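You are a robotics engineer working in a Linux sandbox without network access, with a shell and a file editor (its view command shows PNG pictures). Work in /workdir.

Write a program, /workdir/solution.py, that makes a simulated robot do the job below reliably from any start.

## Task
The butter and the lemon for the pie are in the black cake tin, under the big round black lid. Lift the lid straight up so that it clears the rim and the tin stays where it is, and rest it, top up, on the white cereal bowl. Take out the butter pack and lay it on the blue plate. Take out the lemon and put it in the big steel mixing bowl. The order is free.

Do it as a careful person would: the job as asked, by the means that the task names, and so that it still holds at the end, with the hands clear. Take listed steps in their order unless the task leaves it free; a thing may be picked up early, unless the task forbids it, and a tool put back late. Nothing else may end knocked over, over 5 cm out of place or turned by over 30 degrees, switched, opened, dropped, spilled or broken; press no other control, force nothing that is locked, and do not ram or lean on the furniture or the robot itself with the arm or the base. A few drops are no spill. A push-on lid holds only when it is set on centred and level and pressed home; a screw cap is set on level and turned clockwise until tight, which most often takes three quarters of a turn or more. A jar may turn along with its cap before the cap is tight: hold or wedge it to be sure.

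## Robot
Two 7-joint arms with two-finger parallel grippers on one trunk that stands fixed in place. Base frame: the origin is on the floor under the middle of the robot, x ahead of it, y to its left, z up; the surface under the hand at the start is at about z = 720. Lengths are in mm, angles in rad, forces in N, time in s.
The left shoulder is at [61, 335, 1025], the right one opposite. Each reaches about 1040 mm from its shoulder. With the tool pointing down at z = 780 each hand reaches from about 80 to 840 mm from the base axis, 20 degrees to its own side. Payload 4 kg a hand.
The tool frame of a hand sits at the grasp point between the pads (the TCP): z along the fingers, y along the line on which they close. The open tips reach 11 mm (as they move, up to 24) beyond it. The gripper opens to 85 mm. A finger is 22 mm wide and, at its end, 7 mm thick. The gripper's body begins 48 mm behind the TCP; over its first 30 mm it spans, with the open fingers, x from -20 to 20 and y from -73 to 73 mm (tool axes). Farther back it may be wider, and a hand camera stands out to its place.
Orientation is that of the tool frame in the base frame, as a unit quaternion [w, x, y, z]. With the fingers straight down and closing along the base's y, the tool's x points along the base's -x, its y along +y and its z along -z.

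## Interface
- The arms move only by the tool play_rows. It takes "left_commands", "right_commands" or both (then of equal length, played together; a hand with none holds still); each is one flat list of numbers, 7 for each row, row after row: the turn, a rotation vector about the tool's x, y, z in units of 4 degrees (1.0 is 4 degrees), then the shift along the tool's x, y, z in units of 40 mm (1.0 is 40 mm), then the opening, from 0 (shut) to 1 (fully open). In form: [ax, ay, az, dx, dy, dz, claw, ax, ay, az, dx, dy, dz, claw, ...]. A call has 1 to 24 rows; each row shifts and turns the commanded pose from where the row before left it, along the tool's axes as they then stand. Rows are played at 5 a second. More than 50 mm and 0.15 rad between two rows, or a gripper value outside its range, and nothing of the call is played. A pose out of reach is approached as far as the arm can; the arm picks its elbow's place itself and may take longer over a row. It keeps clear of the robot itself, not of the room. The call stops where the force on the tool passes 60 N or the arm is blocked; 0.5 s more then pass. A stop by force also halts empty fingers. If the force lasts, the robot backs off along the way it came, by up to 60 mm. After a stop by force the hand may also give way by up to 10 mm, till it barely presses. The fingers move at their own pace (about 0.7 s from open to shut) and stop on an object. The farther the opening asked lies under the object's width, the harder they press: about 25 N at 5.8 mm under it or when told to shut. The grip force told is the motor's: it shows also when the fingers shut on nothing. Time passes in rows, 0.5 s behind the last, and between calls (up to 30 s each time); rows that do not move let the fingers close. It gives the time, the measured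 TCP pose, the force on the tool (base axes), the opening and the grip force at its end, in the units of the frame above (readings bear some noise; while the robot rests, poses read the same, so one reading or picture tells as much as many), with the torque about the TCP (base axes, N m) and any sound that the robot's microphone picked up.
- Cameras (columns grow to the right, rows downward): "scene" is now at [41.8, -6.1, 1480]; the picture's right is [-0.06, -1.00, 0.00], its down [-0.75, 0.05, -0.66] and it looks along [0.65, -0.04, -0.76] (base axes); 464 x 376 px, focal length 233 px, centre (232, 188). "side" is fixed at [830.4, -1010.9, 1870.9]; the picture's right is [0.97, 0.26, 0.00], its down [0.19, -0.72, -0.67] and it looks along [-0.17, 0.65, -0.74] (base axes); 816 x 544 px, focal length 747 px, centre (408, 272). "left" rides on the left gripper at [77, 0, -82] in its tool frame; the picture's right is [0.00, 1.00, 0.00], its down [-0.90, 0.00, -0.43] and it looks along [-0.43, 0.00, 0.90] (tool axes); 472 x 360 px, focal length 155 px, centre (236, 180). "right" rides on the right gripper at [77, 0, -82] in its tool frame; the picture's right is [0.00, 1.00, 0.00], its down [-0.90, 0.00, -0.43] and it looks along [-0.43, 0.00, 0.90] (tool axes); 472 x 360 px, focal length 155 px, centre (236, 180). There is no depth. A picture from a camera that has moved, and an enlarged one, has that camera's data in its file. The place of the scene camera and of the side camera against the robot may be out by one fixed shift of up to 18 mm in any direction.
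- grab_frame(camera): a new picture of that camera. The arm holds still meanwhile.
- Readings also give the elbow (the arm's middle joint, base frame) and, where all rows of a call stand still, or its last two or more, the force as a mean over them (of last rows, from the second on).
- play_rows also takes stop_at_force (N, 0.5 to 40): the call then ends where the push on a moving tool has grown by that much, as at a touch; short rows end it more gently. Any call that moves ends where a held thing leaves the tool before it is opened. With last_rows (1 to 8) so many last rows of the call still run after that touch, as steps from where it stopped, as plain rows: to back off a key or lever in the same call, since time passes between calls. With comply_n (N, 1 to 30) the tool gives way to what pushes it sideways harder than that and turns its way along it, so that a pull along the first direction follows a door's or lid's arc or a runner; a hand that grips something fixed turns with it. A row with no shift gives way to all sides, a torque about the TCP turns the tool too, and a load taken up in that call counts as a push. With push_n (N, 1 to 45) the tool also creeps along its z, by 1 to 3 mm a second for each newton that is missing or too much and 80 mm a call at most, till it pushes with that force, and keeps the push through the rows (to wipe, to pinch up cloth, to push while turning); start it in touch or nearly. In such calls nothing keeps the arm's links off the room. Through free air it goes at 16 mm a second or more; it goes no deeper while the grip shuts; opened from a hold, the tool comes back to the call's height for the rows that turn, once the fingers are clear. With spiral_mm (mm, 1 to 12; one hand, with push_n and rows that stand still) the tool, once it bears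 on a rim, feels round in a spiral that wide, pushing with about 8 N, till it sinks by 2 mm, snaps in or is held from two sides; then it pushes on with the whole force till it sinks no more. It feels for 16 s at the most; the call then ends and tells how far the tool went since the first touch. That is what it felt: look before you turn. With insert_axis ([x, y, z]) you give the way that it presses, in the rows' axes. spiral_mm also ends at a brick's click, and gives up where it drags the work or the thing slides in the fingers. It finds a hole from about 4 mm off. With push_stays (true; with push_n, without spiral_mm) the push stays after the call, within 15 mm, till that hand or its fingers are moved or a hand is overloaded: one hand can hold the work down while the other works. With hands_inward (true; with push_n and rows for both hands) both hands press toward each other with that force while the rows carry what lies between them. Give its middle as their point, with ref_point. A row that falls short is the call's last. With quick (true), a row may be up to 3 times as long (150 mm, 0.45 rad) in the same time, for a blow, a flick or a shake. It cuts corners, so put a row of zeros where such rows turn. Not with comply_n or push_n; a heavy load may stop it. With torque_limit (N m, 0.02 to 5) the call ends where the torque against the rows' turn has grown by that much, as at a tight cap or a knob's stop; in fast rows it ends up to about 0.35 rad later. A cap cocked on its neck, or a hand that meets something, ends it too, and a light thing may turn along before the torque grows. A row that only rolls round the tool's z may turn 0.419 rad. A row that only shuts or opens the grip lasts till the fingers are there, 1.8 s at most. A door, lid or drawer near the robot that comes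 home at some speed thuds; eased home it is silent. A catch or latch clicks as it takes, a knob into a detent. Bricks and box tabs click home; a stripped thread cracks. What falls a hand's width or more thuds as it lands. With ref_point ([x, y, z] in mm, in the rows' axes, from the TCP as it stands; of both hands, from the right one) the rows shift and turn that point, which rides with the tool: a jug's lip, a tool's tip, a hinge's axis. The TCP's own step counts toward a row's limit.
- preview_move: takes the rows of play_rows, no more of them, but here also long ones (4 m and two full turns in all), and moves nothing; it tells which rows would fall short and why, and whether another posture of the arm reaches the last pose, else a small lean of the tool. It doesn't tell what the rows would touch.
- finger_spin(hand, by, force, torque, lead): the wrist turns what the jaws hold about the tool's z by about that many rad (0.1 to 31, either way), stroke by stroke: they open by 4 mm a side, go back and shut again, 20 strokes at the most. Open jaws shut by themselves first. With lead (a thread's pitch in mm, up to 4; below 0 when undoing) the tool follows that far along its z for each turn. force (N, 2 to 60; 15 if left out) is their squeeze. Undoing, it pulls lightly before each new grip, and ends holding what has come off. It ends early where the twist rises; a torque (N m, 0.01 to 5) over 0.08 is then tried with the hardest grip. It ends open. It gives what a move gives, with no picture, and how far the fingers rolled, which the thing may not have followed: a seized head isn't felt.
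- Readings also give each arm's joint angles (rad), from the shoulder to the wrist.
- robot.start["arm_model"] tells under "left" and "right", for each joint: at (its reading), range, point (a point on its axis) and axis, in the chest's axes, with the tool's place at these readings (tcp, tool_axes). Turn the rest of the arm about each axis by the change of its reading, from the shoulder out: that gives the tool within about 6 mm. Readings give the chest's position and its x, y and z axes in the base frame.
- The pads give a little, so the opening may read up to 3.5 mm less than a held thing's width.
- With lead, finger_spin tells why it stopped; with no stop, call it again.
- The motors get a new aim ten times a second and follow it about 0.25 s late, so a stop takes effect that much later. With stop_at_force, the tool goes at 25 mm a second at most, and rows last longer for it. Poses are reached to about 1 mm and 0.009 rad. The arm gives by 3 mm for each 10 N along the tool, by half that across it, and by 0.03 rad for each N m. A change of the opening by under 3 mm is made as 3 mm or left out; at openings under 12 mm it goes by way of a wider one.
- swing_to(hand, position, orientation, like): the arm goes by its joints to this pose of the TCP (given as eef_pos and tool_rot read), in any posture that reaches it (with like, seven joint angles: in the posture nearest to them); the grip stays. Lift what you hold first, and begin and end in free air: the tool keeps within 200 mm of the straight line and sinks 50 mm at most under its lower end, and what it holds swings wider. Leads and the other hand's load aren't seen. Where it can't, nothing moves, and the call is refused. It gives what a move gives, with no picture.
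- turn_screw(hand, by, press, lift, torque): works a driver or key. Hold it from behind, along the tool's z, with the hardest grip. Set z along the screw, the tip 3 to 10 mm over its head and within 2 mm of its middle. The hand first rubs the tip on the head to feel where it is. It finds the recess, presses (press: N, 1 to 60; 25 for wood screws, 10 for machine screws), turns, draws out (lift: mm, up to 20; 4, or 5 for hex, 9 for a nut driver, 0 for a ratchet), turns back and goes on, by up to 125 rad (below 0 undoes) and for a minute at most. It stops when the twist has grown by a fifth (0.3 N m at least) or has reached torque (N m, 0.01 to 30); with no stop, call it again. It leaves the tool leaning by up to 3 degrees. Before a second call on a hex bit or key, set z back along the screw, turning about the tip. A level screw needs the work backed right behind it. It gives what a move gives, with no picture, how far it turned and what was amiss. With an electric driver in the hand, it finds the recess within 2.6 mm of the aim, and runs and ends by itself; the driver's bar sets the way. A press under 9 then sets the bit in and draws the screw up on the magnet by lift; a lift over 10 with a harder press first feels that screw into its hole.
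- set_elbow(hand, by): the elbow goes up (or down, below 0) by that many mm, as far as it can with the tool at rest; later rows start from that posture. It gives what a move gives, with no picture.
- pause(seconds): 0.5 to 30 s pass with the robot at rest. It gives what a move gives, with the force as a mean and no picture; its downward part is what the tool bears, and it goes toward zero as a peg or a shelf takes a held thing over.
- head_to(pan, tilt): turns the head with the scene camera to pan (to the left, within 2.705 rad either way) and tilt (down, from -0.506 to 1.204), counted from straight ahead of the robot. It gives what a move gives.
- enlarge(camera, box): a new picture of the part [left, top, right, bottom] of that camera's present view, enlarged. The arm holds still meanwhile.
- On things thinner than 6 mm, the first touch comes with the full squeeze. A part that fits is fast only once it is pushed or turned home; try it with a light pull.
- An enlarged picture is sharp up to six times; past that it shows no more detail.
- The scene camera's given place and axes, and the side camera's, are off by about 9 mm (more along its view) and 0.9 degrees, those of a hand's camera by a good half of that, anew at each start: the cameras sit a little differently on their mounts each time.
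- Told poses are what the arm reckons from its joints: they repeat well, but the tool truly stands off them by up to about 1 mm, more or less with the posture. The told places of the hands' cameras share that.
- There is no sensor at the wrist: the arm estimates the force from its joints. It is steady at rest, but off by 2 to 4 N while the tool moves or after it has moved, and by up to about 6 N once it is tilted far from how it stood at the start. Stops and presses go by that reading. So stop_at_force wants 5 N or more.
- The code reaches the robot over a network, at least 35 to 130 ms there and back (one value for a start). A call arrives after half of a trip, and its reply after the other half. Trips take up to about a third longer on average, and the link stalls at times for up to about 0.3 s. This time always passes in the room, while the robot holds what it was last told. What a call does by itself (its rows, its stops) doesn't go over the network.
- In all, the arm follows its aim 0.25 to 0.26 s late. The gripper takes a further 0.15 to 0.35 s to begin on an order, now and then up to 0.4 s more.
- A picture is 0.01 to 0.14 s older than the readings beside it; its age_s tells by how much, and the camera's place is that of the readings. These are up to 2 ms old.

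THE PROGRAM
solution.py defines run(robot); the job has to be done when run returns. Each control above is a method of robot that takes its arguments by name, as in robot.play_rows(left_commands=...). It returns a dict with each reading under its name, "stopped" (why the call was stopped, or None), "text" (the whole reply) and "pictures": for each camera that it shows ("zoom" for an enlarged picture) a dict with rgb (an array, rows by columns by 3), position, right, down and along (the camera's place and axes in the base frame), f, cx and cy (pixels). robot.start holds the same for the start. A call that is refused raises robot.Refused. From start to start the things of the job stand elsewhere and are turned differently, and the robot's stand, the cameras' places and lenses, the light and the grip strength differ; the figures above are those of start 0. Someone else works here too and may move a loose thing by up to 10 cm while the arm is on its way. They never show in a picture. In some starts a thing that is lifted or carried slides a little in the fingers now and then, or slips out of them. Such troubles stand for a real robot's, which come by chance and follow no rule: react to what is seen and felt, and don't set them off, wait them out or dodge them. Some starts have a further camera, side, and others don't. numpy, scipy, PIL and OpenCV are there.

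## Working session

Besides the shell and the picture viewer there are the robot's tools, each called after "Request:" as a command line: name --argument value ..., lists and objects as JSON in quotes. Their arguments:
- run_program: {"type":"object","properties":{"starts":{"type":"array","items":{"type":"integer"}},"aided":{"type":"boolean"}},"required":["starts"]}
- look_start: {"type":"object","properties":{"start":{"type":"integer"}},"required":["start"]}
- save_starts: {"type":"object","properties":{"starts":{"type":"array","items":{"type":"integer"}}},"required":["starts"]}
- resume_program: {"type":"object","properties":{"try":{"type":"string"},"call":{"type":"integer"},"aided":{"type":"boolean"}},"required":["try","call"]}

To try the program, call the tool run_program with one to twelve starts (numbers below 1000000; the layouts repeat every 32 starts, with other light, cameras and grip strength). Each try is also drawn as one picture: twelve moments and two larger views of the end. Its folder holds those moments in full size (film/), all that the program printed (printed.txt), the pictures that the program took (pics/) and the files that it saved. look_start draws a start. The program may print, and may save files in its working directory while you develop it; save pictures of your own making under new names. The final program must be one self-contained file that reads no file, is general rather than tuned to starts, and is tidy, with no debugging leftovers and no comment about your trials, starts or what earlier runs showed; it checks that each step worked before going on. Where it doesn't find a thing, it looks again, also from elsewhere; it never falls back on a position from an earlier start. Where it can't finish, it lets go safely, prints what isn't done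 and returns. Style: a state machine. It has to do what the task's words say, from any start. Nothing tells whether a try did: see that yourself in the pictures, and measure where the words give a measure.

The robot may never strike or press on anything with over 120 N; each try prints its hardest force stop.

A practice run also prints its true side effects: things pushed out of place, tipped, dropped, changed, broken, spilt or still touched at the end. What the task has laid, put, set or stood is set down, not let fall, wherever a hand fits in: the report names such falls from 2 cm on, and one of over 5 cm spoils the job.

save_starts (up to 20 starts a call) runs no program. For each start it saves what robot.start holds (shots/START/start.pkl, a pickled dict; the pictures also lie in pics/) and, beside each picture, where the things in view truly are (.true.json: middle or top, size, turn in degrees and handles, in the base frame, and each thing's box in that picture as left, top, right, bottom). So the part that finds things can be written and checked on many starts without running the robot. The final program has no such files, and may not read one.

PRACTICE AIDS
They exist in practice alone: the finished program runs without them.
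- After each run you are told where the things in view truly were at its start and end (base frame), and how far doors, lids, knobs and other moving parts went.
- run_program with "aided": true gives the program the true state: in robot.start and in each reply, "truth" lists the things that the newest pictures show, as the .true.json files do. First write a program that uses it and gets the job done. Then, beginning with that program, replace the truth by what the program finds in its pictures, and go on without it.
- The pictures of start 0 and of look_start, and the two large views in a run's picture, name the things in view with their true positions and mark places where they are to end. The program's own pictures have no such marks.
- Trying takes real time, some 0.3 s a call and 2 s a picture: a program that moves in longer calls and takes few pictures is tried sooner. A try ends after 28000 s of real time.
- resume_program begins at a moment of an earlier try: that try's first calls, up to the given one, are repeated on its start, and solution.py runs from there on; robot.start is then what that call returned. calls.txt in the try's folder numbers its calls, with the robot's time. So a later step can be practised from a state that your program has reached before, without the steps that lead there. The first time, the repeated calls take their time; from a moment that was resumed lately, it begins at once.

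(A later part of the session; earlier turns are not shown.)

```bash
cd /workdir && cat src/c_plan.py
```

```text
# ---------------------------------------------------------------- shapes and clearance

# A round thing shows circular edges. An edge has a radius, a height over the thing's foot, and gets
# brighter (1) or darker (-1) outward, or either (0). A sighting counts from the least score on.
Round = namedtuple("Round", "name colour radius height least_score edges")
LID = Round("lid", "black", 121.0, 32.0, 0.4, ((120.3, 28.4, 1), (104.5, 31.7, 1), (100.0, 23.5, -1)))
TIN = Round("cake tin", "black", 105.0, 75.0, 0.5, ((105.0, 74.5, 1),))
CEREAL_BOWL = Round("cereal bowl", "white", 75.0, 68.0, 0.56, ((73.0, 68.0, 0),))
PLATE = Round("plate", "blue", 100.0, 20.0, 0.4, ((99.3, 20.0, 0),))
STEEL_BOWL = Round("steel bowl", "steel", 130.0, 125.0, 0.42, ((129.5, 125.0, 0), (124.0, 120.0, 0)))
TIN_TOP, CEREAL_BOWL_TOP = TABLE + 75.0, TABLE + 68.0
FLOOR = TABLE + 4.0                                     # inside the tin and the steel bowl
PLATE_FLOOR = TABLE + 6.0
TIN_INSIDE = ((95.0, FLOOR), (100.0, TIN_TOP))
STEEL_BOWL_INSIDE = ((56.0, FLOOR), (71.0, TABLE + 19), (82.0, TABLE + 32), (96.0, TABLE + 54),
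                     (109.0, TABLE + 80), (118.0, TABLE + 103), (124.0, TABLE + 125))
CAMERA_IN_TOOL = np.array([77.0, 0.0, -82.0])


def tip_length(gap):
    """How far the finger tips reach beyond the TCP."""
    return np.sqrt(57.0 ** 2 - (gap / 2 - 5.2) ** 2) - 32.1


def hand_points(gap):
    """Points on the outline of the hand, in the tool frame."""
    h, tip = gap / 2, tip_length(gap)
    bars = (  # half width in x, then the two ends as (y, z)
        (11, (h, tip), (h, tip - 38)), (11, (h + 7.5, tip), (h + 7.5, tip - 38)),
        (8, (h + 13.5, tip - 7), (h + 13.5, tip - 40)), (15, (h + 16, tip - 42), (h + 32.5, tip - 47)),
        (15, (h + 32.5, tip - 47), (62 + gap / 9, tip - 100)), (20, (h + 8, tip - 45), (13, -78)),
        (15, (0, -50), (22, -50)), (15, (42, -80), (38, -103)))
    points = [(x, side * y, z) for half, a, b in bars for y, z in np.linspace(a, b, 6)
              for x in (-half, 0, half) for side in (-1, 1)]
    points += [(*(37.5 * unit(angle)), z) for angle in deg(np.arange(0, 360, 22.5)) for z in range(-103, -240, -12)]
    points += itertools.product((-54,), (-18, 0, 18), (-84, -96, -108, -120))
    points += itertools.product((63, 97), (-14, 14), (-84, -115))
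    points += itertools.product((77,), (-48, 0, 48), (-144, -167))
    return np.array(points, float)


def placed(points, pose):
    return pose[:3] + points @ axes(pose).T


def corner_distance(a, b):
    """Signed distance from a convex corner, given the distances from its two faces."""
    return np.hypot(np.maximum(a, 0), np.maximum(b, 0)) + np.minimum(np.maximum(a, b), 0)


def solid(thing, at):
    """A function that gives the distance of points from a round thing standing at a place."""
    return lambda p: corner_distance(np.hypot(*(p[:, :2] - at[:2]).T) - thing.radius, p[:, 2] - at[2] - thing.height)


def hollow(inside, at):
    """A function that gives the distance of points from the wall of a vessel that they reach into."""
    radii, heights = np.array(inside).T
    slope = np.gradient(radii, heights)

    def gap(p):
        r = np.hypot(*(p[:, :2] - at[:2]).T)
        to_wall = (np.interp(p[:, 2], heights, radii) - r) / np.hypot(1, np.interp(p[:, 2], heights, slope))
        return np.minimum(corner_distance(to_wall, p[:, 2] - heights[-1]), p[:, 2] - heights[0])
    return gap


def clearance(points, obstacles):
    return min([points[:, 2].min() - TABLE] + [obstacle(points).min() for obstacle in obstacles])


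def view_pose(hand, target, away, yaw=None, least_lean=0):
    """The most upright pose within reach from which the hand's camera sees the target, clear of the fingers."""
    outward = bearing(target - SHOULDER[hand])
    yaw = hand_yaw(hand, PARK[hand][3] if yaw is None else yaw)
    in_tool = CAMERA_IN_TOOL + away * np.array([-0.1, 0.0, 1.0])
    for lean in deg(np.arange(least_lean, 56, 4)):
        pose = pose_with(target, in_tool, yaw, lean * unit(outward))
        pose[2] = max(pose[2], TRAVEL_Z)
        if arm_stretch(hand, pose) < ARM_SPAN[1] - 20:
            break
    return within_reach(hand, pose)


# ---------------------------------------------------------------- planning: the lid

CRADLE_LEAN = deg(40)
# Stances of the two hands: the TCPs' height over the lid's underside, and their distance from its axis.
HOVER = (150.0, 144.0)
READY = (29.5, 144.0)       # beside the lid, in line with the next
UNDER = (-7.5, 113.0)       # tips under its edge, clear of the tin
RAISING = ((18.0, 113.0), (40.0, 97.0))     # up past the rim, then closing in
WEDGED = (-15.5, 100.5)     # the lid sits between fingers and knuckles
SQUEEZED = (-15.5, 97.0)    # as commanded, so that the arms press a little
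LOOSE = (-18.0, 105.0)      # just off the lid
CARRY_Z = TABLE + 170.0     # of the lid's underside


def cradle(at, turn, stance):
    """Both hands' poses about a lid whose underside is centred at a point."""
    poses = {}
    for hand, yaw in (("left", deg(270) + turn), ("right", deg(90) + turn)):
        inward = unit(yaw)
        poses[hand] = np.array([*(at[:2] - stance[1] * inward), at[2] + stance[0], yaw, *(CRADLE_LEAN * inward)])
    return poses


def cradle_options(places, stances, obstacles):
    """Places for the lid (the first given is preferred) and turns of the hands about it, the best first."""
    points = hand_points(FULL_GAP)
    options = []
    for at, turn in itertools.product(places, deg(np.arange(-60, 76, 3))):
        poses = [item for stance in (READY, *stances) for item in cradle(at, turn, stance).items()]
        room = min(clearance(placed(points, pose), obstacles) for _, pose in poses)
        poses += cradle(at_height(at, CARRY_Z), turn, READY).items()
        reach = min(reach_margin(*item) for item in poses)
        if room > 2 and reach > 0:
            merit = min(room, 12) + min(reach, 30) / 8 - 8 * abs(turn) - 0.6 * distance(at, places[0])
            options.append((merit, at, turn))
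    if not options:
        raise Trouble("the two hands cannot both get to the lid's place")
    return [option[1:] for option in sorted(options, key=lambda option: -option[0])]


def cradle_path(starts, goals, step, bulge=0.0):
    """Paths from one cradle to another that keep the hands opposite; they may bulge away from the robot."""
    def state(poses):
        left, right = poses["left"], poses["right"]
        return np.array([*(left[:3] + right[:3]) / 2, left[3] - deg(270), distance(left, right) / 2])

    def poses(s):
        return cradle(s[:3], s[3], (0.0, s[4]))

    first, way = state(starts), state(goals) - state(starts)
    rows = max((np.linalg.norm(way[:3]) + abs(way[4]) + 150 * abs(way[3]) + 1.5 * bulge) / step, abs(way[3]) / 0.1)
    offset = {hand: starts[hand] - poses(first)[hand] for hand in HANDS}
    return {hand: [poses(first + s * way + [bulge * np.sin(np.pi * s), 0, 0, 0, 0])[hand] + (1 - s) * offset[hand]
                   for s in eased(1.5 * rows)] for hand in HANDS}


# ---------------------------------------------------------------- planning: lemon and butter

# Sizes are (length, width, height) for each way of lying; holds are how far the finger tips go past the middle.
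Item = namedtuple("Item", "name colour goal hand sizes corner_radius holds lean")
LEMON = Item("lemon", "yellow", STEEL_BOWL, "right", ((86.0, 58.0, 57.0),), 28.0, (14.0, 9.0, 4.0), 0.0)
BUTTER = Item("butter", "blue", PLATE, "left", ((100.0, 62.0, 40.0), (100.0, 40.0, 62.0)), 2.0,
              (11.0, 5.0, -3.0, -7.0, -10.0), deg(20))
Lying = namedtuple("Lying", "item centre yaw size")
Grasp = namedtuple("Grasp", "pose gap firm lying")
FIRM_HOLD = 5.0
BUTTER_PINCH = 4.3      # under its width; more dents it, and with less the jaws drive on to reach the opening


def item_solid(lying):
    """A function that gives the distance of points from the lemon or the butter."""
    turn = Rotation.from_rotvec(lying.yaw * UP).as_matrix()
    radius = lying.item.corner_radius

    def gap(p):
        q = np.abs((p - lying.centre) @ turn) - np.array(lying.size) / 2 + radius
        return np.linalg.norm(np.maximum(q, 0), axis=1) + np.minimum(q.max(axis=1), 0) - radius
    return gap


def plan_grasp(lying, obstacles):
    """The best grasp across the item's width that leaves the hand clear of the obstacles."""
    item, width = lying.item, lying.size[1]
    closed = hand_points(width)
    opened = {gap: hand_points(gap) for gap in {min(width + extra, FULL_GAP) for extra in (9, 14, 22)}}
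    skews = (0, -15, 15) if item is LEMON else (0,)
    options = []
    for flip, skew, lean, shift, hold in itertools.product(
            (0, np.pi), deg(skews), deg((0, 10, 20, -10, -20, 30, -30)), (0, -7, 7), item.holds):
        yaw = hand_yaw(item.hand, lying.yaw + flip + skew)
        point = lying.centre + shift * np.array([*unit(yaw), 0])
        pose = pose_with(point, np.array([0, 0, tip_length(width) - hold]), yaw, lean * unit(yaw))
        if min(reach_margin(item.hand, pose), reach_margin(item.hand, raised(pose, 70))) < 0:
            continue
        closed_room = clearance(placed(closed, pose), obstacles)
        for gap, points in opened.items():
            room = min(closed_room, clearance(placed(points, pose), obstacles))
            merit = (4 * min(room, 2.5) + min(room, 6) + min(gap - width, 16) / 4 + 0.35 * hold
                     - 6 * abs(lean - item.lean) - 8 * abs(skew) - 0.3 * abs(shift)
                     - 0.5 * abs(yaw - MIDDLE_YAW[item.hand]))
            if room > -1:
                options.append((merit, Grasp(pose, gap, hold >= FIRM_HOLD, lying)))
    if not options:
        raise Trouble("the hand cannot get round the " + item.name)
    return max(options, key=lambda option: option[0])[1]


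def held_point(grasp):
    """The middle of the held item in the tool frame."""
    return axes(grasp.pose).T @ (grasp.lying.centre - grasp.pose[:3])


def plan_laying(grasp, at, obstacles):
    """The pose that lays the held item on the surface at a point, the way up that it lay before."""
    hand = grasp.lying.item.hand
    centre = at + UP * grasp.lying.size[2] / 2
    outward = unit(bearing(at - SHOULDER[hand]))
    points = hand_points(grasp.gap)
    options = []
    for turn, tip_over, short in itertools.product(deg(np.arange(-180, 180, 10)), deg((0, 6, 12)), (0, 15, 30)):
        lean = Rotation.from_rotvec(turn * UP).apply([*grasp.pose[4:], 0])[:2] + tip_over * outward
        yaw = hand_yaw(hand, grasp.pose[3] + turn)
        pose = pose_with(centre - short * np.array([*outward, 0]), held_point(grasp), yaw, lean)
        if min(reach_margin(hand, pose), reach_margin(hand, raised(pose, 50))) < 0:
            continue
        room = clearance(placed(points, pose)[points[:, 2] < -20], obstacles)
        if room > 2:
            merit = (min(room, 20) + 10 * lean @ outward + 2 * unit(yaw) @ outward - 100 * tip_over - 0.5 * short)
            options.append((merit, pose))
    if not options:
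        raise Trouble("the place for the %s is out of reach" % grasp.lying.item.name)
    return max(options, key=lambda option: option[0])[1]


def plan_bowl(grasp, bowl):
    """The pose that brings the held lemon lowest into the steel bowl, with the hand clear of the wall."""
    hand, size = grasp.lying.item.hand, grasp.lying.size
    wall = hollow(STEEL_BOWL_INSIDE, bowl)
    outward = bearing(bowl - SHOULDER[hand])
    outline = hand_points(size[1] + 8)
    peel = held_point(grasp) + Rotation.from_rotvec(grasp.lying.yaw * UP).apply(
        np.insert(unit(deg(np.arange(0, 360, 15))).T, 1, 0, axis=1) * size / 2) @ axes(grasp.pose)
    options = []
    for lean, offset in itertools.product(deg(np.arange(10, 58, 2.0)), np.arange(-92, 45, 4)):
        centre = np.array([*(bowl[:2] + offset * unit(outward)), 0.0])
        pose = pose_with(centre, held_point(grasp), hand_yaw(hand, outward), lean * unit(outward))
        body, fruit = placed(outline, pose), placed(peel, pose)
        low, high = FLOOR + 20, TABLE + 170
        while high - low > 1:
            z = (low + high) / 2
            clear = wall(body + z * UP).min() > 2 and wall(fruit + z * UP).min() > 0
            low, high = (low, z) if clear else (z, high)
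        if reach_margin(hand, raised(pose, high)) >= 0:
            room = wall(body + high * UP).min()
            options.append((-high + 0.4 * min(room, 20) - 0.04 * abs(offset) - 3 * lean, raised(pose, high)))
    if not options:
        raise Trouble("the steel bowl is out of reach")
    return max(options, key=lambda option: option[0])[1]
```

```bash
cd /workdir && cat src/f_job.py
```

```text
# ---------------------------------------------------------------- the job

STEPS = {LID: "the lid is not on the cereal bowl", LEMON: "the lemon is not in the steel bowl",
         BUTTER: "the butter is not on the plate"}
MOST_TRIES = 5
MOST_TROUBLES = 25
NEARBY = 130.0              # how far from its last place a thing is sought first


class Job:
    """The state machine: each state is a method that returns the next one, or None at the end."""

    def __init__(self, robot):
        self.arms = Arms(robot)
        self.eyes = Eyes(robot, self.arms)
        self.place = {}         # of each round thing's foot
        self.lying = {}         # how the lemon and the butter lie
        self.done = set()
        self.tries = Counter()
        self.calibrated = False
        self.item = None        # the one in work
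        self.grasp = None       # while it is held
        self.lid_source = None  # while the lid is held: its place and the hands' turn when it was taken
        self.at_lid = False     # while the fingers may be under the lid's edge

    def where(self, thing):
        if thing not in self.place:
            raise Trouble("the %s was not found" % thing.name)
        return self.place[thing]

    def others(self, at):
        """The round things that do not stand at a place, with their own places."""
        return [(thing, place) for thing, place in self.place.items() if distance(place, at) > 0.8 * thing.radius]

    def obstacles(self, at):
        return [solid(*other) for other in self.others(at)]

    def sight(self, view, thing):
        """Look for a round thing near its last place."""
        at = self.where(thing)
        return find_round(view, thing, at, NEARBY, [other for other in self.others(at) if other[0] is not LID])

    def sight_from_scene(self, thing):
        return self.sight(self.eyes.from_scene(self.where(thing), thing.radius + NEARBY), thing)

    # ------------------------------------------------------------ looking and choosing

    def under_lid(self, lid):
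        """The thing that a lid at this place lies on, going by the last places; at first that is the tin."""
        for thing in (TIN, CEREAL_BOWL):
            if lid[2] > TABLE + 40 and distance(self.place.get(thing, lid), lid) < 110:
                return thing
        return None

    def find_things(self):
        """Look over the table, from ever new places, till all the round things are found."""
        found = {}
        for view in self.eyes.over_table():
            for thing, z in ((LID, TIN_TOP), (LID, TABLE), (PLATE, TABLE), (STEEL_BOWL, TABLE), (TIN, TABLE),
                             (CEREAL_BOWL, TABLE)):
                if LID in found and thing is self.under_lid(found[LID]):
                    found[thing] = at_height(found[LID], TABLE)
                elif thing not in found:
                    sighting = find_round(view, thing, at_height(Eyes.TABLE_MIDDLE, z), 500.0, found.items())
                    if sighting:
                        found[thing] = sighting.at
            if len(found) == 5:
                break
        self.place.pop(LID, None)
        self.place.update(found)

    def lies_in_goal(self, item):
        """Whether the item shows in its goal, to the scene camera or else to its hand. The hands are parked."""
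        hand, at = item.hand, self.where(item.goal)
        pose = view_pose(hand, at + item.goal.height * UP, 240, bearing(at - SHOULDER[hand]), least_lean=20)
        return (shows_in_goal(self.eyes.from_scene(at, 1.5 * item.goal.radius), item, at)
                or shows_in_goal(self.eyes.from_hand_at(hand, pose), item, at))

    def survey(self):
        """Find the round things and see which steps hold."""
        self.arms.park()
        self.find_things()
        if LID not in self.place or self.under_lid(self.place[LID]) is not CEREAL_BOWL:
            self.done.discard(LID)
        self.done -= {item for item in (LEMON, BUTTER) if item in self.done and not self.lies_in_goal(item)}
        return self.choose

    def choose(self):
        """Begin the open step that was tried least."""
        if not self.calibrated:
            steps = ["cameras"]
        elif LID in self.place and self.under_lid(self.place[LID]) is TIN:
            steps = [LID]
        else:
            steps = [step for step in STEPS if step not in self.done]
        step = min(steps, key=self.tries.__getitem__, default=None)
        if step is None or self.tries[step] == MOST_TRIES:
            return None
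        self.tries[step] += 1
        if step == "cameras":
            return self.calibrate
        if step is LID:
            return self.take_lid
        self.item = step
        return self.seek_item

    def sight_from_pose(self, hand, pose, thing):
        self.arms.move({hand: pose})
        sighting = self.sight(self.eyes.from_hands(hand)[0], thing)
        if sighting:
            self.place[thing] = sighting.at
        return sighting

    def sight_lid_all_round(self, hand):
        sightings = []
        for turn, beyond, away in ((50, 110, 230), (0, 0, 320), (-50, 110, 230)):
            at = self.where(LID)
            target = at + [*(beyond * unit(bearing(at - SHOULDER[hand]))), LID.height]
            yaw = MIDDLE_YAW[hand] + deg(turn if hand == "left" else -turn)
            sightings.append(self.sight_from_pose(hand, view_pose(hand, target, away, yaw), LID))
        sightings.append(self.sight_from_pose(hand, cradle(self.place[LID], 0.0, HOVER)[hand], LID))
        if sum(map(bool, sightings)) < 3:
            raise Trouble("the %s hand does not see the lid" % hand)
        return sightings

    def sight_cereal_bowl(self, hand):
        for yaw, away in ((90, 240), (40, 300), (0, 240)):
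            pose = view_pose(hand, at_height(self.place[CEREAL_BOWL], CEREAL_BOWL_TOP), away, deg(yaw))
            sighting = self.sight_from_pose(hand, pose, CEREAL_BOWL)
            if sighting:
                return sighting
        return None

    def calibrate(self):
        """Look at the lid and the cereal bowl from several sides, to learn how the cameras sit on their mounts."""
        sightings = []
        for hand in HANDS:
            sightings += self.sight_lid_all_round(hand)
            if hand == "right" and CEREAL_BOWL in self.place:
                sightings.append(self.sight_cereal_bowl(hand))
            self.arms.park([hand])
        sightings += [self.sight_from_scene(thing) for thing in (LID, CEREAL_BOWL) if thing in self.place]
        places, misfit = adjust_mounts([sighting for sighting in sightings if sighting])
        if misfit > 3.0:
            for mount in self.eyes.mounts.values():
                mount[:] = 0
            raise Trouble("the pictures disagree by %.0f mm" % misfit)
        self.place.update(places)
        for thing in (PLATE, STEEL_BOWL):
            sighting = thing in self.place and self.sight_from_scene(thing)
            if sighting:
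                self.place[thing] = sighting.at
        self.calibrated = True
        return self.choose

    # ------------------------------------------------------------ the lid

    def see_lid(self, at, reach):
        """Where the hand cameras see the middle of the lid's underside: a row for each one that does."""
        points = []
        for view in self.eyes.from_hands(*HANDS):
            sighting = find_round(view, LID, at, reach, leniency=0.15)
            if sighting:
                top = sighting.at + LID.height * UP
                points.append(view.on_level(view.project(top)[None], top[2] + sighting.lift)[0] - LID.height * UP)
        return np.array(points)

    def lid_rests(self, at):
        """Whether the lid is seen to lie level at that place."""
        seen = self.see_lid(at, 40.0)
        return len(seen) > 0 and np.abs(seen[:, 2] - at[2]).max() < 4.5

    def holds_lid(self):
        """Whether the lid keeps the hands apart, or is seen between them."""
        left, right = self.arms.poses().values()
        if distance(left, right) - distance(*self.arms.aim.values()) > 4.0:
            return True
        at = (left + right)[:3] / 2 - WEDGED[0] * UP
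        return any(np.linalg.norm(point - at) < 25 for point in self.see_lid(at, 30.0))

    def carry(self, at, turn, stance, step, **options):
        """Move both hands together, as a cradle. True if they got there."""
        return self.arms.follow(cradle_path(self.arms.aim, cradle(at, turn, stance), step), **options)

    def take_lid(self):
        """Slide the fingers of both hands under the lid's edge, and lift it straight up."""
        at = self.where(LID)
        support = self.under_lid(at)
        if support is None:
            raise Trouble("the fingers cannot get under the lid where it lies")
        at = at_height(at, TABLE + support.height)
        turn = cradle_options([at], [UNDER], self.obstacles(at))[0][1]
        self.arms.park(posture=ELBOW_OUT)
        self.arms.move(cradle(at, turn, HOVER))
        if support is CEREAL_BOWL:
            self.place[LID] = at
            return self.leave_lid
        for stance in (READY, UNDER):
            seen = self.see_lid(at, NEARBY)
            if not len(seen) or distance(seen.mean(axis=0), at) > 20:
                raise Trouble("the lid is not where it was")
            at = seen.mean(axis=0)
            self.at_lid = True
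            self.arms.feel(cradle(at, turn, stance), step=10.0 if stance is UNDER else 20.0)
        self.lid_source = at, turn
        self.place[TIN] = at_height(at, TABLE)
        del self.place[LID]
        lifted = (all(self.carry(at, turn, stance, 6.0) for stance in RAISING)
                  and self.carry(at_height(at, CARRY_Z), turn, SQUEEZED, 15.0))
        if not (lifted and self.holds_lid()):
            raise Trouble("the lid did not come up in the hands")
        return self.lay_lid

    def carry_over(self, options):
        """Carry the lid over the first of the places that the arms can get to. Gives that place and turn."""
        for (at, turn), bulge in itertools.product(options[:30], (0.0, 60.0, 120.0)):
            paths = cradle_path(self.arms.aim, cradle(at_height(at, CARRY_Z), turn, SQUEEZED), 30.0, bulge)
            whole = {hand: path + [cradle(at, turn, READY)[hand]] for hand, path in paths.items()}
            margin = min(reach_margin(hand, pose) for hand, path in whole.items() for pose in path[1:])
            if margin > 0 and self.arms.feasible(whole):
                if not self.arms.follow(paths):
                    raise Trouble("the hands were stopped while they carried the lid")
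                return at, turn
        raise Trouble("the hands find no way to carry the lid")

    def cereal_bowl_moved(self):
        sighting = self.sight_from_scene(CEREAL_BOWL)
        moved = sighting and distance(sighting.at, self.place[CEREAL_BOWL]) > 10
        if moved:
            self.place[CEREAL_BOWL] = sighting.at
        return moved

    def lay_lid(self):
        """Lower the lid onto the cereal bowl, and let go only if it stays there when the hands ease off."""
        self.cereal_bowl_moved()
        for _ in range(3):
            bowl = self.place[CEREAL_BOWL]
            aside = np.array([*unit(bearing(bowl - self.place[TIN])), 0.0])
            places = [at_height(bowl, CEREAL_BOWL_TOP) + off_centre * aside for off_centre in (0, 4, 8, 12, 16)]
            at, turn = self.carry_over(cradle_options(places, [WEDGED, LOOSE], self.obstacles(bowl)))
            if not self.holds_lid():
                raise Trouble("the lid is not in the hands")
            if self.cereal_bowl_moved():
                continue
            if self.carry(at + 12 * UP, turn, SQUEEZED, 20.0, stop_at_force=15):
                self.carry(at - 2 * UP, turn, SQUEEZED, 4.0, stop_at_force=12)
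            if self.arms.near(cradle(at, turn, WEDGED), 8.0):
                self.carry(at, turn, LOOSE, 4.0)
                if self.lid_rests(at):
                    self.lid_source = None
                    self.place[LID] = at
                    self.carry(at, turn, READY, 14.0)
                    self.at_lid = False
                    self.arms.move(cradle(at, turn, HOVER))
                    return self.leave_lid
                self.carry(at, turn, SQUEEZED, 4.0)
            self.carry(at_height(at, CARRY_Z), turn, SQUEEZED, 15.0)
            self.carry_over([self.lid_source])
            self.cereal_bowl_moved()
        raise Trouble("the lid does not come to rest on the cereal bowl")

    def leave_lid(self):
        """With the hands above the lid, see that it lies well."""
        if not self.lid_rests(self.place[LID]):
            raise Trouble("the lid does not lie level on the cereal bowl")
        self.done.add(LID)
        self.arms.park()
        return self.choose

    def return_lid(self):
        """Put the lid back where it was taken from."""
        at, turn = self.carry_over([self.lid_source])
        for stance in (*RAISING[::-1], UNDER):
            if not self.carry(at, turn, stance, 8.0, stop_at_force=20):
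                break

    # ------------------------------------------------------------ the lemon and the butter

    def in_tin(self, point):
        return TIN in self.place and distance(point, self.place[TIN]) < TIN.radius

    def see_items(self, view, items, near):
        """Note how the items lie near a point, in the tin or outside it. True if the item in work is among them."""
        if self.in_tin(near):
            sighting = self.sight(view, TIN)
            if sighting:
                self.place[TIN] = sighting.at
            floor, allowed = FLOOR, disc_mask(view, at_height(self.place[TIN], TIN_TOP), TIN.radius)
        else:
            on_lid = LID in self.place and distance(near, self.place[LID]) < LID.radius
            floor = self.place[LID][2] + LID.edges[2][1] if on_lid else TABLE
            allowed = disc_mask(view, at_height(near, floor), NEARBY + 50) & self.off_goal(view)
        for item in items:
            self.lying[item] = find_item(view, item, floor, allowed)
        return self.lying[self.item] is not None

    def off_goal(self, view):
        goal = self.item.goal
        return ~disc_mask(view, self.where(goal) + goal.height * UP, goal.radius + 5)

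    def look_at_items(self, near):
        hand = self.item.hand
        self.arms.move({hand: view_pose(hand, at_height(near, TABLE + 30), 250, MIDDLE_YAW[hand] + deg(45))})
        return self.see_items(self.eyes.from_hands(hand)[0], (LEMON, BUTTER), near)

    def seek_item(self):
        """Look for the item in the tin, else in its goal, else all over the table."""
        if self.look_at_items(self.where(TIN)):
            return self.take_item
        self.arms.park()
        if self.lies_in_goal(self.item):
            return self.finish_item
        for view in self.eyes.over_table():
            allowed = disc_mask(view, Eyes.TABLE_MIDDLE, 560.0) & self.off_goal(view)
            for floor in (TABLE, CEREAL_BOWL_TOP + LID.edges[2][1]):
                lying = find_item(view, self.item, floor, allowed)
                if lying and self.look_at_items(lying.centre):
                    return self.take_item
                self.arms.park()
        raise Trouble("the %s was not found" % self.item.name)

    def plan_grasp(self):
        lying = self.lying[self.item]
        obstacles = [item_solid(other) for other in self.lying.values() if other and other is not lying]
        for thing, at in self.place.items():
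            if thing is TIN and self.in_tin(lying.centre):
                obstacles.append(hollow(TIN_INSIDE, at))
            elif thing is LID and distance(at, lying.centre) < LID.radius:
                obstacles.append(solid(LID, at - 8 * UP))
            else:
                obstacles.append(solid(thing, at))
        return plan_grasp(lying, obstacles)

    def holds_item(self):
        hand = self.item.hand
        return self.arms.squeeze(hand) > 2.5 and self.arms.gap(hand) > self.grasp.lying.size[1] - 20

    def check_hold(self):
        if not self.holds_item():
            raise Trouble("the %s is not in the hand" % self.item.name)

    def close_on(self, lying):
        """Shut the fingers: fully on the lemon, and on the soft butter just so far that they bear on it."""
        hand = self.item.hand
        for gap in [0.0] if self.item is LEMON else lying.size[1] - BUTTER_PINCH * np.array([1, 2]):
            self.arms.set_gap(hand, gap)
            self.arms.pause(1.0)
            if self.arms.squeeze(hand) > 3.5:
                break

    def item_stayed(self, lying):
        """Look again from where the hand hovers, and in doubt from higher up. Whether the item lies as before."""
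        def in_place():
            return distance(lying.centre, self.lying[self.item].centre) < 8

        hand = self.item.hand
        if self.see_items(self.eyes.from_hands(hand)[0], [self.item], lying.centre) and in_place():
            return True
        self.arms.rise([hand])
        if not self.look_at_items(lying.centre):
            raise Trouble("the %s is not where it was" % self.item.name)
        return in_place()

    def take_item(self):
        """Hover over the item, look again, and take it by its width."""
        hand = self.item.hand
        for _ in range(4):
            grasp = self.plan_grasp()
            self.arms.opening[hand] = grasp.gap
            self.arms.move({hand: within_reach(hand, at_height(grasp.pose, max(grasp.pose[2] + 100, TIN_TOP + 50)))})
            if not self.item_stayed(grasp.lying):
                continue
            grasp = self.plan_grasp()
            self.arms.opening[hand] = grasp.gap
            self.arms.move({hand: within_reach(hand, at_height(grasp.pose, self.arms.pose(hand)[2]))})
            self.arms.feel({hand: grasp.pose})
            self.grasp = grasp
            self.close_on(grasp.lying)
            self.check_hold()
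            centre = grasp.lying.centre
            cramped = not grasp.firm and self.in_tin(centre) and distance(centre, self.place[TIN]) > 12
            return self.shift_item if cramped and sum(map(bool, self.lying.values())) == 1 else self.put_item
        raise Trouble("the %s does not lie still" % self.item.name)

    def set_down(self, pose):
        """Lower the held item till it touches, and let go. False if it was stopped well above its place."""
        hand = self.item.hand
        if self.arms.pose(hand)[2] < pose[2] + 30 or self.arms.attempt({hand: raised(pose, 20)}, 20.0, stop_at_force=8):
            self.arms.attempt({hand: raised(pose, -3)}, 3.0, stop_at_force=6)
        if not self.arms.near({hand: raised(pose, 8)}, 16.0):
            return False
        self.arms.set_gap(hand, self.arms.gap(hand) + (12 if self.item is LEMON else 22))
        self.grasp = None
        return True

    def shift_item(self):
        """Near the tin's wall only a shallow grip is possible: move the item to the middle, to take it anew."""
        hand, pose, lying = self.item.hand, self.grasp.pose, self.grasp.lying
        shifted = np.array([*(pose[:2] + (self.place[TIN] - lying.centre)[:2]), *pose[2:]])
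        self.arms.move({hand: raised(pose, 6)}, step=10.0)
        self.arms.feel({hand: raised(shifted, 6)}, step=15.0)
        if not self.set_down(shifted):
            raise Trouble("the %s cannot be set down in the tin" % self.item.name)
        self.arms.move({hand: raised(shifted, 100)}, step=25.0)
        self.item_stayed(lying._replace(centre=self.place[TIN]))
        if distance(self.lying[self.item].centre, lying.centre) < 5:
            raise Trouble("the %s did not come along" % self.item.name)
        return self.take_item

    def see_goal(self, tolerance):
        """Look again at the plate or the steel bowl. Gives how far it is off its noted place; None if it is unseen."""
        goal = self.item.goal
        sighting = self.sight(self.eyes.from_hands(self.item.hand)[0], goal) or self.sight_from_scene(goal)
        if not sighting:
            return None
        off = distance(sighting.at, self.place[goal])
        if off > tolerance + 10 * (sighting.view.camera == "scene"):
            self.place[goal] = sighting.at
            return off
        return 0.0

    def move_over_goal(self):
        """Bring the held item high over its goal. Gives the pose that sets it down there."""
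        hand, at = self.item.hand, self.place[self.item.goal]
        if self.item is LEMON:
            pose = plan_bowl(self.grasp, at)
        else:
            pose = plan_laying(self.grasp, at_height(at, PLATE_FLOOR), self.obstacles(at))
        self.arms.move({hand: within_reach(hand, at_height(pose, TRAVEL_Z))})
        return pose

    def put_item(self):
        """Carry the item over its goal, looking at that on the way down, and set it down there."""
        hand = self.item.hand
        for _ in range(5):
            self.arms.rise([hand])
            self.check_hold()
            self.see_goal(12.0)
            pose = self.move_over_goal()
            from_above = self.see_goal(2.0)
            if from_above:
                pose = self.move_over_goal()
            self.arms.attempt({hand: raised(pose, 50)}, 25.0, stop_at_force=8)
            from_near = self.see_goal(12.0)
            self.check_hold()
            in_place = from_near == 0 or from_near is None and from_above is not None
            if in_place and self.set_down(pose):
                return self.leave_item
        raise Trouble("the %s cannot be set down in its place" % self.item.name)

    def leave_item(self):
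        item, hand = self.item, self.item.hand
        self.arms.rise([hand])
        arrived = shows_in_goal(self.eyes.from_hands(hand)[0], item, self.place[item.goal])
        self.arms.park([hand])
        if not arrived:
            raise Trouble("the %s does not show in its place" % item.name)
        return self.finish_item

    def finish_item(self):
        self.done.add(self.item)
        return self.survey if len(self.done) == len(STEPS) else self.choose

    # ------------------------------------------------------------ after a trouble

    def let_go(self):
        """Put back what the hands still hold."""
        self.arms.pause(0.5)
        if self.lid_source and self.holds_lid():
            self.return_lid()
        self.lid_source = None
        if self.at_lid:
            self.arms.back_out(HANDS, 48.0)
            self.at_lid = False
        if self.grasp and self.holds_item():
            hand, pose = self.item.hand, self.grasp.pose
            if distance(self.arms.pose(hand), pose) > 8:
                self.arms.rise([hand])
                self.arms.move({hand: within_reach(hand, at_height(pose, TRAVEL_Z))})
            if not self.set_down(pose):
                self.arms.set_gap(hand, self.grasp.gap)
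        self.grasp = None
        return self.survey


def run(robot):
    job = Job(robot)
    state, troubles = job.survey, 0
    while state:
        try:
            state = state()
        except (Trouble, robot.Refused) as trouble:
            print("%s: %s" % (state.__name__, trouble))
            troubles += 1
            state = job.let_go if troubles <= MOST_TROUBLES else None
    undone = [text for step, text in STEPS.items() if step not in job.done]
    print("Not done: %s." % "; ".join(undone) if undone else "Done.")
```

```bash
cd /workdir && cat src/d_view.py src/d_round.py src/d_item.py src/e_eyes.py src/z_dev.py
```

```text
# ---------------------------------------------------------------- pictures

class View:
    """A picture and its camera. The mount is the camera's error: a shift and a turn, in its own axes."""

    def __init__(self, camera, picture, mount):
        self.camera, self.mount = camera, mount
        self.rgb = np.asarray(picture["rgb"], np.float32)
        self.white = np.percentile(self.rgb.mean(axis=-1), 93)
        self.told_origin = np.array(picture["position"], float)
        self.told_axes = np.column_stack([picture[name] for name in ("right", "down", "along")]).astype(float)
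        self.focal, self.centre = picture["f"], np.array([picture["cx"], picture["cy"]]) - 0.5

    def frame(self):
        return (self.told_origin + self.told_axes @ self.mount[:3],
                self.told_axes @ Rotation.from_rotvec(self.mount[3:]).as_matrix())

    def project(self, points):
        origin, turn = self.frame()
        seen = (points - origin) @ turn
        return self.centre + self.focal * seen[..., :2] / np.maximum(seen[..., 2:], 1.0)

    def on_level(self, pixels, z):
        """Where the rays through the pixels meet the level z."""
        origin, turn = self.frame()
        rays = np.column_stack([(pixels - self.centre) / self.focal, np.ones(len(pixels))]) @ turn.T
        return origin + rays * ((z - origin[2]) / np.minimum(rays[:, 2], -0.05))[:, None]

    def mm_per_pixel(self, points):
        origin, turn = self.frame()
        return np.maximum((points - origin) @ turn[:, 2], 40.0) / self.focal

    def sample(self, points, blur=0.5):
        """The colours at a grid of points, and which of the points lie in the picture."""
        pixels = self.project(points).astype(np.float32)
        inside = ((pixels > 1) & (pixels < np.array(self.rgb.shape[1::-1]) - 2)).all(axis=-1)
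        rgb = cv2.GaussianBlur(self.rgb, (0, 0), blur)
        return cv2.remap(rgb, pixels[..., 0], pixels[..., 1], cv2.INTER_LINEAR, borderMode=cv2.BORDER_REPLICATE), inside

    def likeness(self, colour, rgb):
        """How well each pixel suits a colour, from 0 to 1."""
        red, green, blue = np.moveaxis(rgb, -1, 0)
        if colour == "blue":
            return np.clip(((blue - red) / (blue + red + 30) - 0.1) / 0.14, 0, 1)
        if colour == "yellow":
            level = np.minimum(red, 1.25 * green)
            return np.clip(((level - blue) / (level + blue + 16) - 0.35) / 0.2, 0, 1)
        level = rgb.mean(axis=-1) / self.white
        shade = {"black": (0.8 - level) / 0.3, "white": (level - 0.35) / 0.25, "steel": 1.0}[colour]
        saturation = np.ptp(rgb, axis=-1) / (rgb.max(axis=-1) + 25)
        return np.clip(shade, 0, 1) * np.clip((0.45 - saturation) / 0.2, 0, 1)


# ---------------------------------------------------------------- finding round things

GRID = 2.5
SIZES = (0.96, 1.0, 1.04)       # a camera that is not calibrated may show a thing too small or too large
SPOKES = deg(np.arange(0, 360, 3))
OUTWARD = np.column_stack([*unit(SPOKES), 0 * SPOKES])
# A sighting's lift is how much higher than assumed the thing seems to stand, going by its size.
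Sighting = namedtuple("Sighting", "view thing at lift pixels score")


def ring_map(view, thing, edge, middle, reach):
    """Places about the middle, and for each how round the picture is there and how well its colour suits."""
    radius, height, _ = edge
    border, half = int(max(SIZES) * radius / GRID) + 4, int(reach / GRID)
    steps = GRID * np.arange(-half - border, half + border + 1)
    grid = middle + np.stack(np.broadcast_arrays(steps[:, None], steps[None, :], height), axis=-1)
    rgb, inside = view.sample(grid, max(0.5, 0.5 * GRID / view.mm_per_pixel(middle)))
    along_x, along_y = np.gradient(cv2.GaussianBlur(np.log(rgb + 25), (0, 0), 0.7), axis=(0, 1))
    slope = along_x + 1j * along_y
    grain = inside * (slope ** 2).sum(axis=-1) / ((np.abs(slope) ** 2).sum(axis=-1) + 0.0005)
    steps = GRID * np.arange(-border, border + 1)
    offset = steps[:, None] + 1j * steps[None, :]
    rings = [np.exp(-0.5 * ((np.abs(offset) - size * radius) / GRID) ** 2 - 2j * np.angle(offset)) for size in SIZES]

    def average(image, weights):
        def summed(values, factors):
            return signal.fftconvolve(values, factors / np.abs(weights).sum(), mode="valid").real
        return summed(image, weights) / np.maximum(summed(inside, np.abs(weights)), 0.7)

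    return (grid[border:-border, border:-border] - height * UP,
            np.max([average(grain, ring) for ring in rings], axis=0),
            average(inside * view.likeness(thing.colour, rgb), 1.0 * (np.abs(offset) < 0.9 * radius)))


def trace(view, at, edge, window):
    """The pixels of an edge, sought within a window about its expected place."""
    radius, height, shade = edge
    steps = np.linspace(-window, window, 41)
    points = at + height * UP + (radius + steps[:, None]) * OUTWARD[:, None]
    rgb, inside = view.sample(points)
    rgb = ndimage.gaussian_filter(rgb, (0.7, 1, 0), mode=("wrap", "nearest", "nearest"))
    around, across = np.gradient(rgb, radius * SPOKES, steps, axis=(0, 1))
    strength = shade * across.mean(axis=-1) if shade else np.sqrt((across ** 2).mean(axis=-1))
    peak = np.argmax(strength * np.exp(-0.5 * (steps / window) ** 2), axis=1)
    found = np.arange(len(SPOKES)), peak
    clear = (inside[found] & (np.abs(steps[peak]) < window) & (strength[found] * view.mm_per_pixel(points[found]) > 0.8)
             & (strength[found] ** 2 > 4 * (around[found] ** 2).mean(axis=-1)))
    return view.project(points[found][clear])


def edge_errors(view, thing, at, pixels):
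    """How many pixels each traced point lies off its edge, if the thing stands at that place."""
    errors = []
    for (radius, height, _), traced in zip(thing.edges, pixels):
        points = view.on_level(traced, at[2] + height)
        errors.append((np.hypot(*(points - at)[:, :2].T) - radius) / view.mm_per_pixel(points))
    return np.concatenate(errors)


def roundness(view, at, edge):
    """How well the picture's lines run along an edge: 1 all the way round, 0 by chance."""
    ring = at + edge[1] * UP + edge[0] * OUTWARD
    probes = np.stack([OUTWARD, -OUTWARD, np.cross(UP, OUTWARD), np.cross(OUTWARD, UP)])
    pixels = max(1.8 / view.mm_per_pixel(ring.mean(axis=0)), 1.0)       # between opposite probes
    rgb, inside = view.sample(ring + 0.5 * pixels * view.mm_per_pixel(ring)[:, None] * probes, 0.7 * pixels)
    across, around = ((rgb[0::2] - rgb[1::2]) ** 2).mean(axis=-1)
    return (inside[0] * (across - around) / (across + around + 1)).mean() / max(inside[0].mean(), 0.7)


def fit_round(view, thing, guess, colour):
    """Fit a thing to its edges, starting from a guessed place."""
    top = thing.height * UP
    at, shift, pixel = guess, np.zeros(3), view.mm_per_pixel(guess + top)
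    # A calibrated hand camera shows what stands on the table in its true size.
    free = np.array([1, 1, thing is LID or view.camera == "scene" or not view.mount.any()])
    for window in pixel + thing.radius * np.array([0.075, 0.05, 0.025, 0.017]):
        pixels = [trace(view, at, edge, window) for edge in thing.edges]
        shift = least_squares(lambda s: np.append(edge_errors(view, thing, guess + free * s, pixels), s / 20), shift,
                              loss="cauchy", f_scale=0.12 * window / pixel).x
        at = guess + free * shift
    score = np.mean([roundness(view, at, edge) for edge in thing.edges]) * min(0.2 + 1.3 * colour, 1)
    on_level = view.on_level(view.project(at + top)[None], guess[2] + thing.height)[0] - top
    return Sighting(view, thing, on_level, at[2] - guess[2], pixels, score)


def find_round(view, thing, middle, reach, others=(), leniency=0.0):
    """The best sighting of a thing within reach of the middle and on its level, clear of the others; or None."""
    maps = [ring_map(view, thing, edge, middle, reach) for edge in thing.edges]
    places, _, colour = maps[0]
    scores = np.mean([ring_scores for _, ring_scores, _ in maps], axis=0) * (0.2 + colour)
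    for other, at in others:
        scores[np.linalg.norm((places - at)[..., :2], axis=-1) < 0.7 * (thing.radius + other.radius)] = -1
    sightings = []
    for _ in range(4):
        best = np.unravel_index(np.argmax(scores), scores.shape)
        if scores[best] > 0.05:
            sightings.append(fit_round(view, thing, places[best], colour[best]))
        scores[np.linalg.norm(places - places[best], axis=-1) < 10] = -1
    plausible = [s for s in sightings if s.score > thing.least_score - leniency
                 and abs(s.lift) < 10 + 0.06 * np.linalg.norm(s.at - view.told_origin)]
    return max(plausible, key=lambda sighting: sighting.score, default=None)


def adjust_mounts(sightings):
    """Adjust the cameras' mounts till the sightings agree. Gives the things' places and the worst misfit in mm."""
    mounts = {s.view.camera: s.view.mount for s in sightings}
    places = {s.thing: s.at.copy() for s in sightings}
    spread = np.concatenate([np.repeat((12.0, 0.011) if camera == "scene" else (4.0, 0.007), 3) for camera in mounts])

    def errors(values):
        for mount, value in zip(mounts.values(), (values[:len(spread)] * spread).reshape(-1, 6)):
            mount[:] = value
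        for at, value in zip(places.values(), values[len(spread):].reshape(-1, 2)):
            at[:2] = value
        found = [edge_errors(s.view, s.thing, places[s.thing], s.pixels) for s in sightings]
        # Only the lid's edges are sharp enough to go by their size.
        return [e if s.thing is LID else e - e.mean() for s, e in zip(sightings, found)]

    values = least_squares(lambda v: np.append(0.15 * np.arcsinh(np.concatenate(errors(v))), v[:len(spread)]),
                           np.concatenate([0 * spread] + [at[:2] for at in places.values()])).x
    return places, max(np.median(np.abs(e)) * s.view.mm_per_pixel(s.at) for s, e in zip(sightings, errors(values)))


# ---------------------------------------------------------------- finding the lemon and the butter

COMPASS = unit(deg(np.arange(0, 360, 10)))


def skin(item, size):
    """Points on the item's surface, about its middle."""
    if item is BUTTER:
        return np.array(list(itertools.product((-0.49, 0.49), repeat=3))) * size
    around, along = (a.ravel() for a in np.meshgrid(deg(np.arange(0, 360, 15)), deg(np.arange(-90, 91, 10))))
    return np.column_stack([0.47 * np.sin(along), *(0.5 * np.cos(along) * unit(around))]) * size


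def fit_item(view, item, size, hull, floor):
    """Fit the item, lying on a level, to a blob's outline. Gives the misfit in mm and how it lies."""
    z, points = floor + size[2] / 2, skin(item, size)
    extent = (hull @ COMPASS).max(axis=0) + 0.5
    flat = view.on_level(hull, z)[:, :2]

    def errors(v):
        outline = view.project(np.array([v[0], v[1], z]) + Rotation.from_rotvec(v[2] * UP).apply(points))
        return (outline @ COMPASS).max(axis=0) - extent

    guesses = [np.array([*(flat.min(axis=0) + flat.max(axis=0)) / 2, yaw]) for yaw in deg(np.arange(0, 180, 15))]
    guess = min(guesses, key=lambda v: np.abs(errors(v)).sum())
    x, y, yaw = least_squares(errors, guess, loss="soft_l1", f_scale=0.7, x_scale=[1, 1, 0.03]).x
    centre = np.array([x, y, z])
    return np.abs(errors([x, y, yaw])).mean() * view.mm_per_pixel(centre), Lying(item, centre, yaw, size)


def outlines(mask, join):
    """The convex outlines of a mask's blobs; patches that lie within so many pixels of a point count as one."""
    mask = ndimage.binary_opening(mask, np.ones((2, 2)))
    blobs, count = ndimage.label(ndimage.distance_transform_edt(~mask) <= join)
    for blob in range(1, count + 1):
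        pixels = np.argwhere(mask & (blobs == blob))[:, ::-1].astype(np.float32)
        if len(pixels) > 30:
            yield cv2.convexHull(pixels)[:, 0]


def find_item(view, item, floor, allowed):
    """How the item lies on a level, if a blob of its colour among the allowed pixels has its shape; or None."""
    likeness = allowed * view.likeness(item.colour, cv2.GaussianBlur(view.rgb, (0, 0), 0.8))
    join = 15.0 * view.focal / (view.told_origin[2] - floor) if item is BUTTER else 1.0     # across its print
    fits = []
    for least in (0.5, 0.95):       # the stricter one leaves out reflections
        for hull in outlines(likeness > least, join):
            if 2000 < cv2.contourArea(view.on_level(hull, floor + 25)[:, :2].astype(np.float32)) < 20000:
                fits += [fit_item(view, item, size, hull, floor) for size in item.sizes]
    misfit, lying = min(fits, key=lambda fit: fit[0], default=(np.inf, None))
    return lying if misfit < 6.0 else None


def disc_mask(view, centre, radius):
    """The pixels that look through a level disc."""
    rows, columns = np.indices(view.rgb.shape[:2])
    points = view.on_level(np.column_stack([columns.ravel(), rows.ravel()]), centre[2])
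    return (np.hypot(*(points - centre)[:, :2].T) < radius).reshape(rows.shape)


def shows_in_goal(view, item, at):
    """Whether the lemon's yellow or the butter's print shows in its goal, which stands at that place."""
    steps, height = np.arange(-120.0, 121.0, 1.5), max(item.goal.height, 30.0)
    offsets = np.stack(np.broadcast_arrays(steps[:, None], steps[None, :], height), axis=-1)
    rgb, inside = view.sample(at + offsets)
    inside &= np.linalg.norm(offsets[..., :2], axis=-1) < item.goal.radius - 15
    if item is LEMON:
        marks = view.likeness("yellow", rgb) > 0.5
    else:
        marks = ndimage.white_tophat(rgb[..., 0], 7) > 0.2 * view.white
    return 1.5 ** 2 * (marks & inside).sum() > 550.0

class Eyes:
    """Takes pictures, with the cameras' mounts as far as they are known."""

    TABLE_MIDDLE = np.array([620.0, 30.0, TABLE])
    HEAD_POSES = ((0.0, 0.95), (-0.4, 0.85), (0.35, 0.85))
    LOOKOUTS = (("right", 450, -250), ("left", 500, 100), ("right", 780, -180), ("left", 700, 180))

    def __init__(self, robot, arms):
        self.robot, self.arms = robot, arms
        self.mounts = {camera: np.zeros(6) for camera in ("scene", *HANDS)}
        self.has_head = "head pan, tilt" in robot.start     # else the scene camera is fixed in the room
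        self.head_pose = self.whole = None

    def grab(self, camera):
        return View(camera, self.robot.grab_frame(camera=camera)["pictures"][camera], self.mounts[camera])

    def from_hands(self, *hands):
        self.arms.pause(0.5)
        return [self.grab(hand) for hand in hands]

    def from_scene(self, middle=TABLE_MIDDLE, reach=520.0, head_pose=HEAD_POSES[0]):
        """An enlarged picture of what lies within reach of the middle."""
        if head_pose != self.head_pose:
            if self.has_head:
                self.robot.head_to(pan=head_pose[0], tilt=head_pose[1])
            self.arms.pause(0.5)
            self.head_pose, self.whole = head_pose, self.grab("scene")
        size, target = np.array(self.whole.rgb.shape[1::-1]), middle + 50 * UP
        half = size / 2 * min(2 * reach / self.whole.mm_per_pixel(target) / size[1], 1)
        centre = np.clip(self.whole.project(target), half, size - half)
        box = np.round([*(centre - half), *(centre + half)]).astype(int).tolist()
        return View("scene", self.robot.enlarge(camera="scene", box=box)["pictures"]["zoom"], self.mounts["scene"])

    def from_hand_at(self, hand, pose):
        """A picture from a hand that is parked before and after."""
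        self.arms.move({hand: pose})
        view, = self.from_hands(hand)
        self.arms.park([hand])
        return view

    def over_table(self):
        """Pictures of the table from more and more places. The hands are empty and parked."""
        yield self.from_scene()
        for head_pose in self.HEAD_POSES[1:None if self.has_head else 2]:
            yield self.from_scene(reach=800.0, head_pose=head_pose)
        for hand, x, y in self.LOOKOUTS:
            yield self.from_hand_at(hand, view_pose(hand, np.array([x, y, TABLE]), 400))




# development logging only
import pickle as _pk
_log = open("dev.txt", "w")
def _say(*a):
    print(*a, file=_log); _log.flush()
def _r(v): return np.round(v, 1).tolist()
_fr = find_round
def find_round(view, thing, *a, **k):
    s = _fr(view, thing, *a, **k)
    _say("   find", view.camera, thing.name, s and (_r(s.at), round(float(s.lift), 1), round(float(s.score), 2)))
    return s
_fi = find_item
def find_item(view, item, *a):
    s = _fi(view, item, *a)
    _say("   item", view.camera, item.name, s and (_r(s.centre), round(float(np.degrees(s.yaw))), s.size))
    return s
_am = adjust_mounts
def adjust_mounts(s):
    p, m = _am(s)
    _say("   misfit %.2f" % m, {t.name: _r(v) for t, v in p.items()})
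    _pk.dump({x.view.camera: x.view.mount for x in s}, open("mounts.pkl", "wb"))
    return p, m
_sg = shows_in_goal
def shows_in_goal(view, item, at):
    s = _sg(view, item, at); _say("   shows", view.camera, item.name, s); return s
_fo = Arms.follow
def _follow(self, paths, **o):
    ok = _fo(self, paths, **o)
    if not ok or o or len(list(paths.values())[0]) == 2:
        _say("   follow", ok, o, [(h, _r(self.pose(h)[:3]), _r(self.pose(h)[:3] - p[-1][:3]), _r(self.now[h + "_ft_force"]), self.gap(h), self.squeeze(h)) for h, p in paths.items()], self.now["stopped"])
    return ok
Arms.follow = _follow
def _wrap(cls, n):
    f = getattr(cls, n)
    def g(self, *a):
        arms = getattr(self, "arms", self)
        _say(n, "t=%.0f" % arms.now["time_s"])
        r = f(self, *a)
        if n in ("carry_over", "swing", "lay_lid"): _say("   joints", [np.round(arms.now[h + "_joint angles"], 1).tolist() for h in HANDS])
        if r is not None and not callable(r): _say("   ->", n, r if not isinstance(r, np.ndarray) else _r(r))
        return r
    g.__name__ = n
    setattr(cls, n, g)
for _n in "survey calibrate take_lid lay_lid leave_lid return_lid carry_over see_lid holds_lid seek_item take_item shift_item put_item leave_item let_go".split(): _wrap(Job, _n)
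for _n in ("swing", "feasible"): _wrap(Arms, _n)
```

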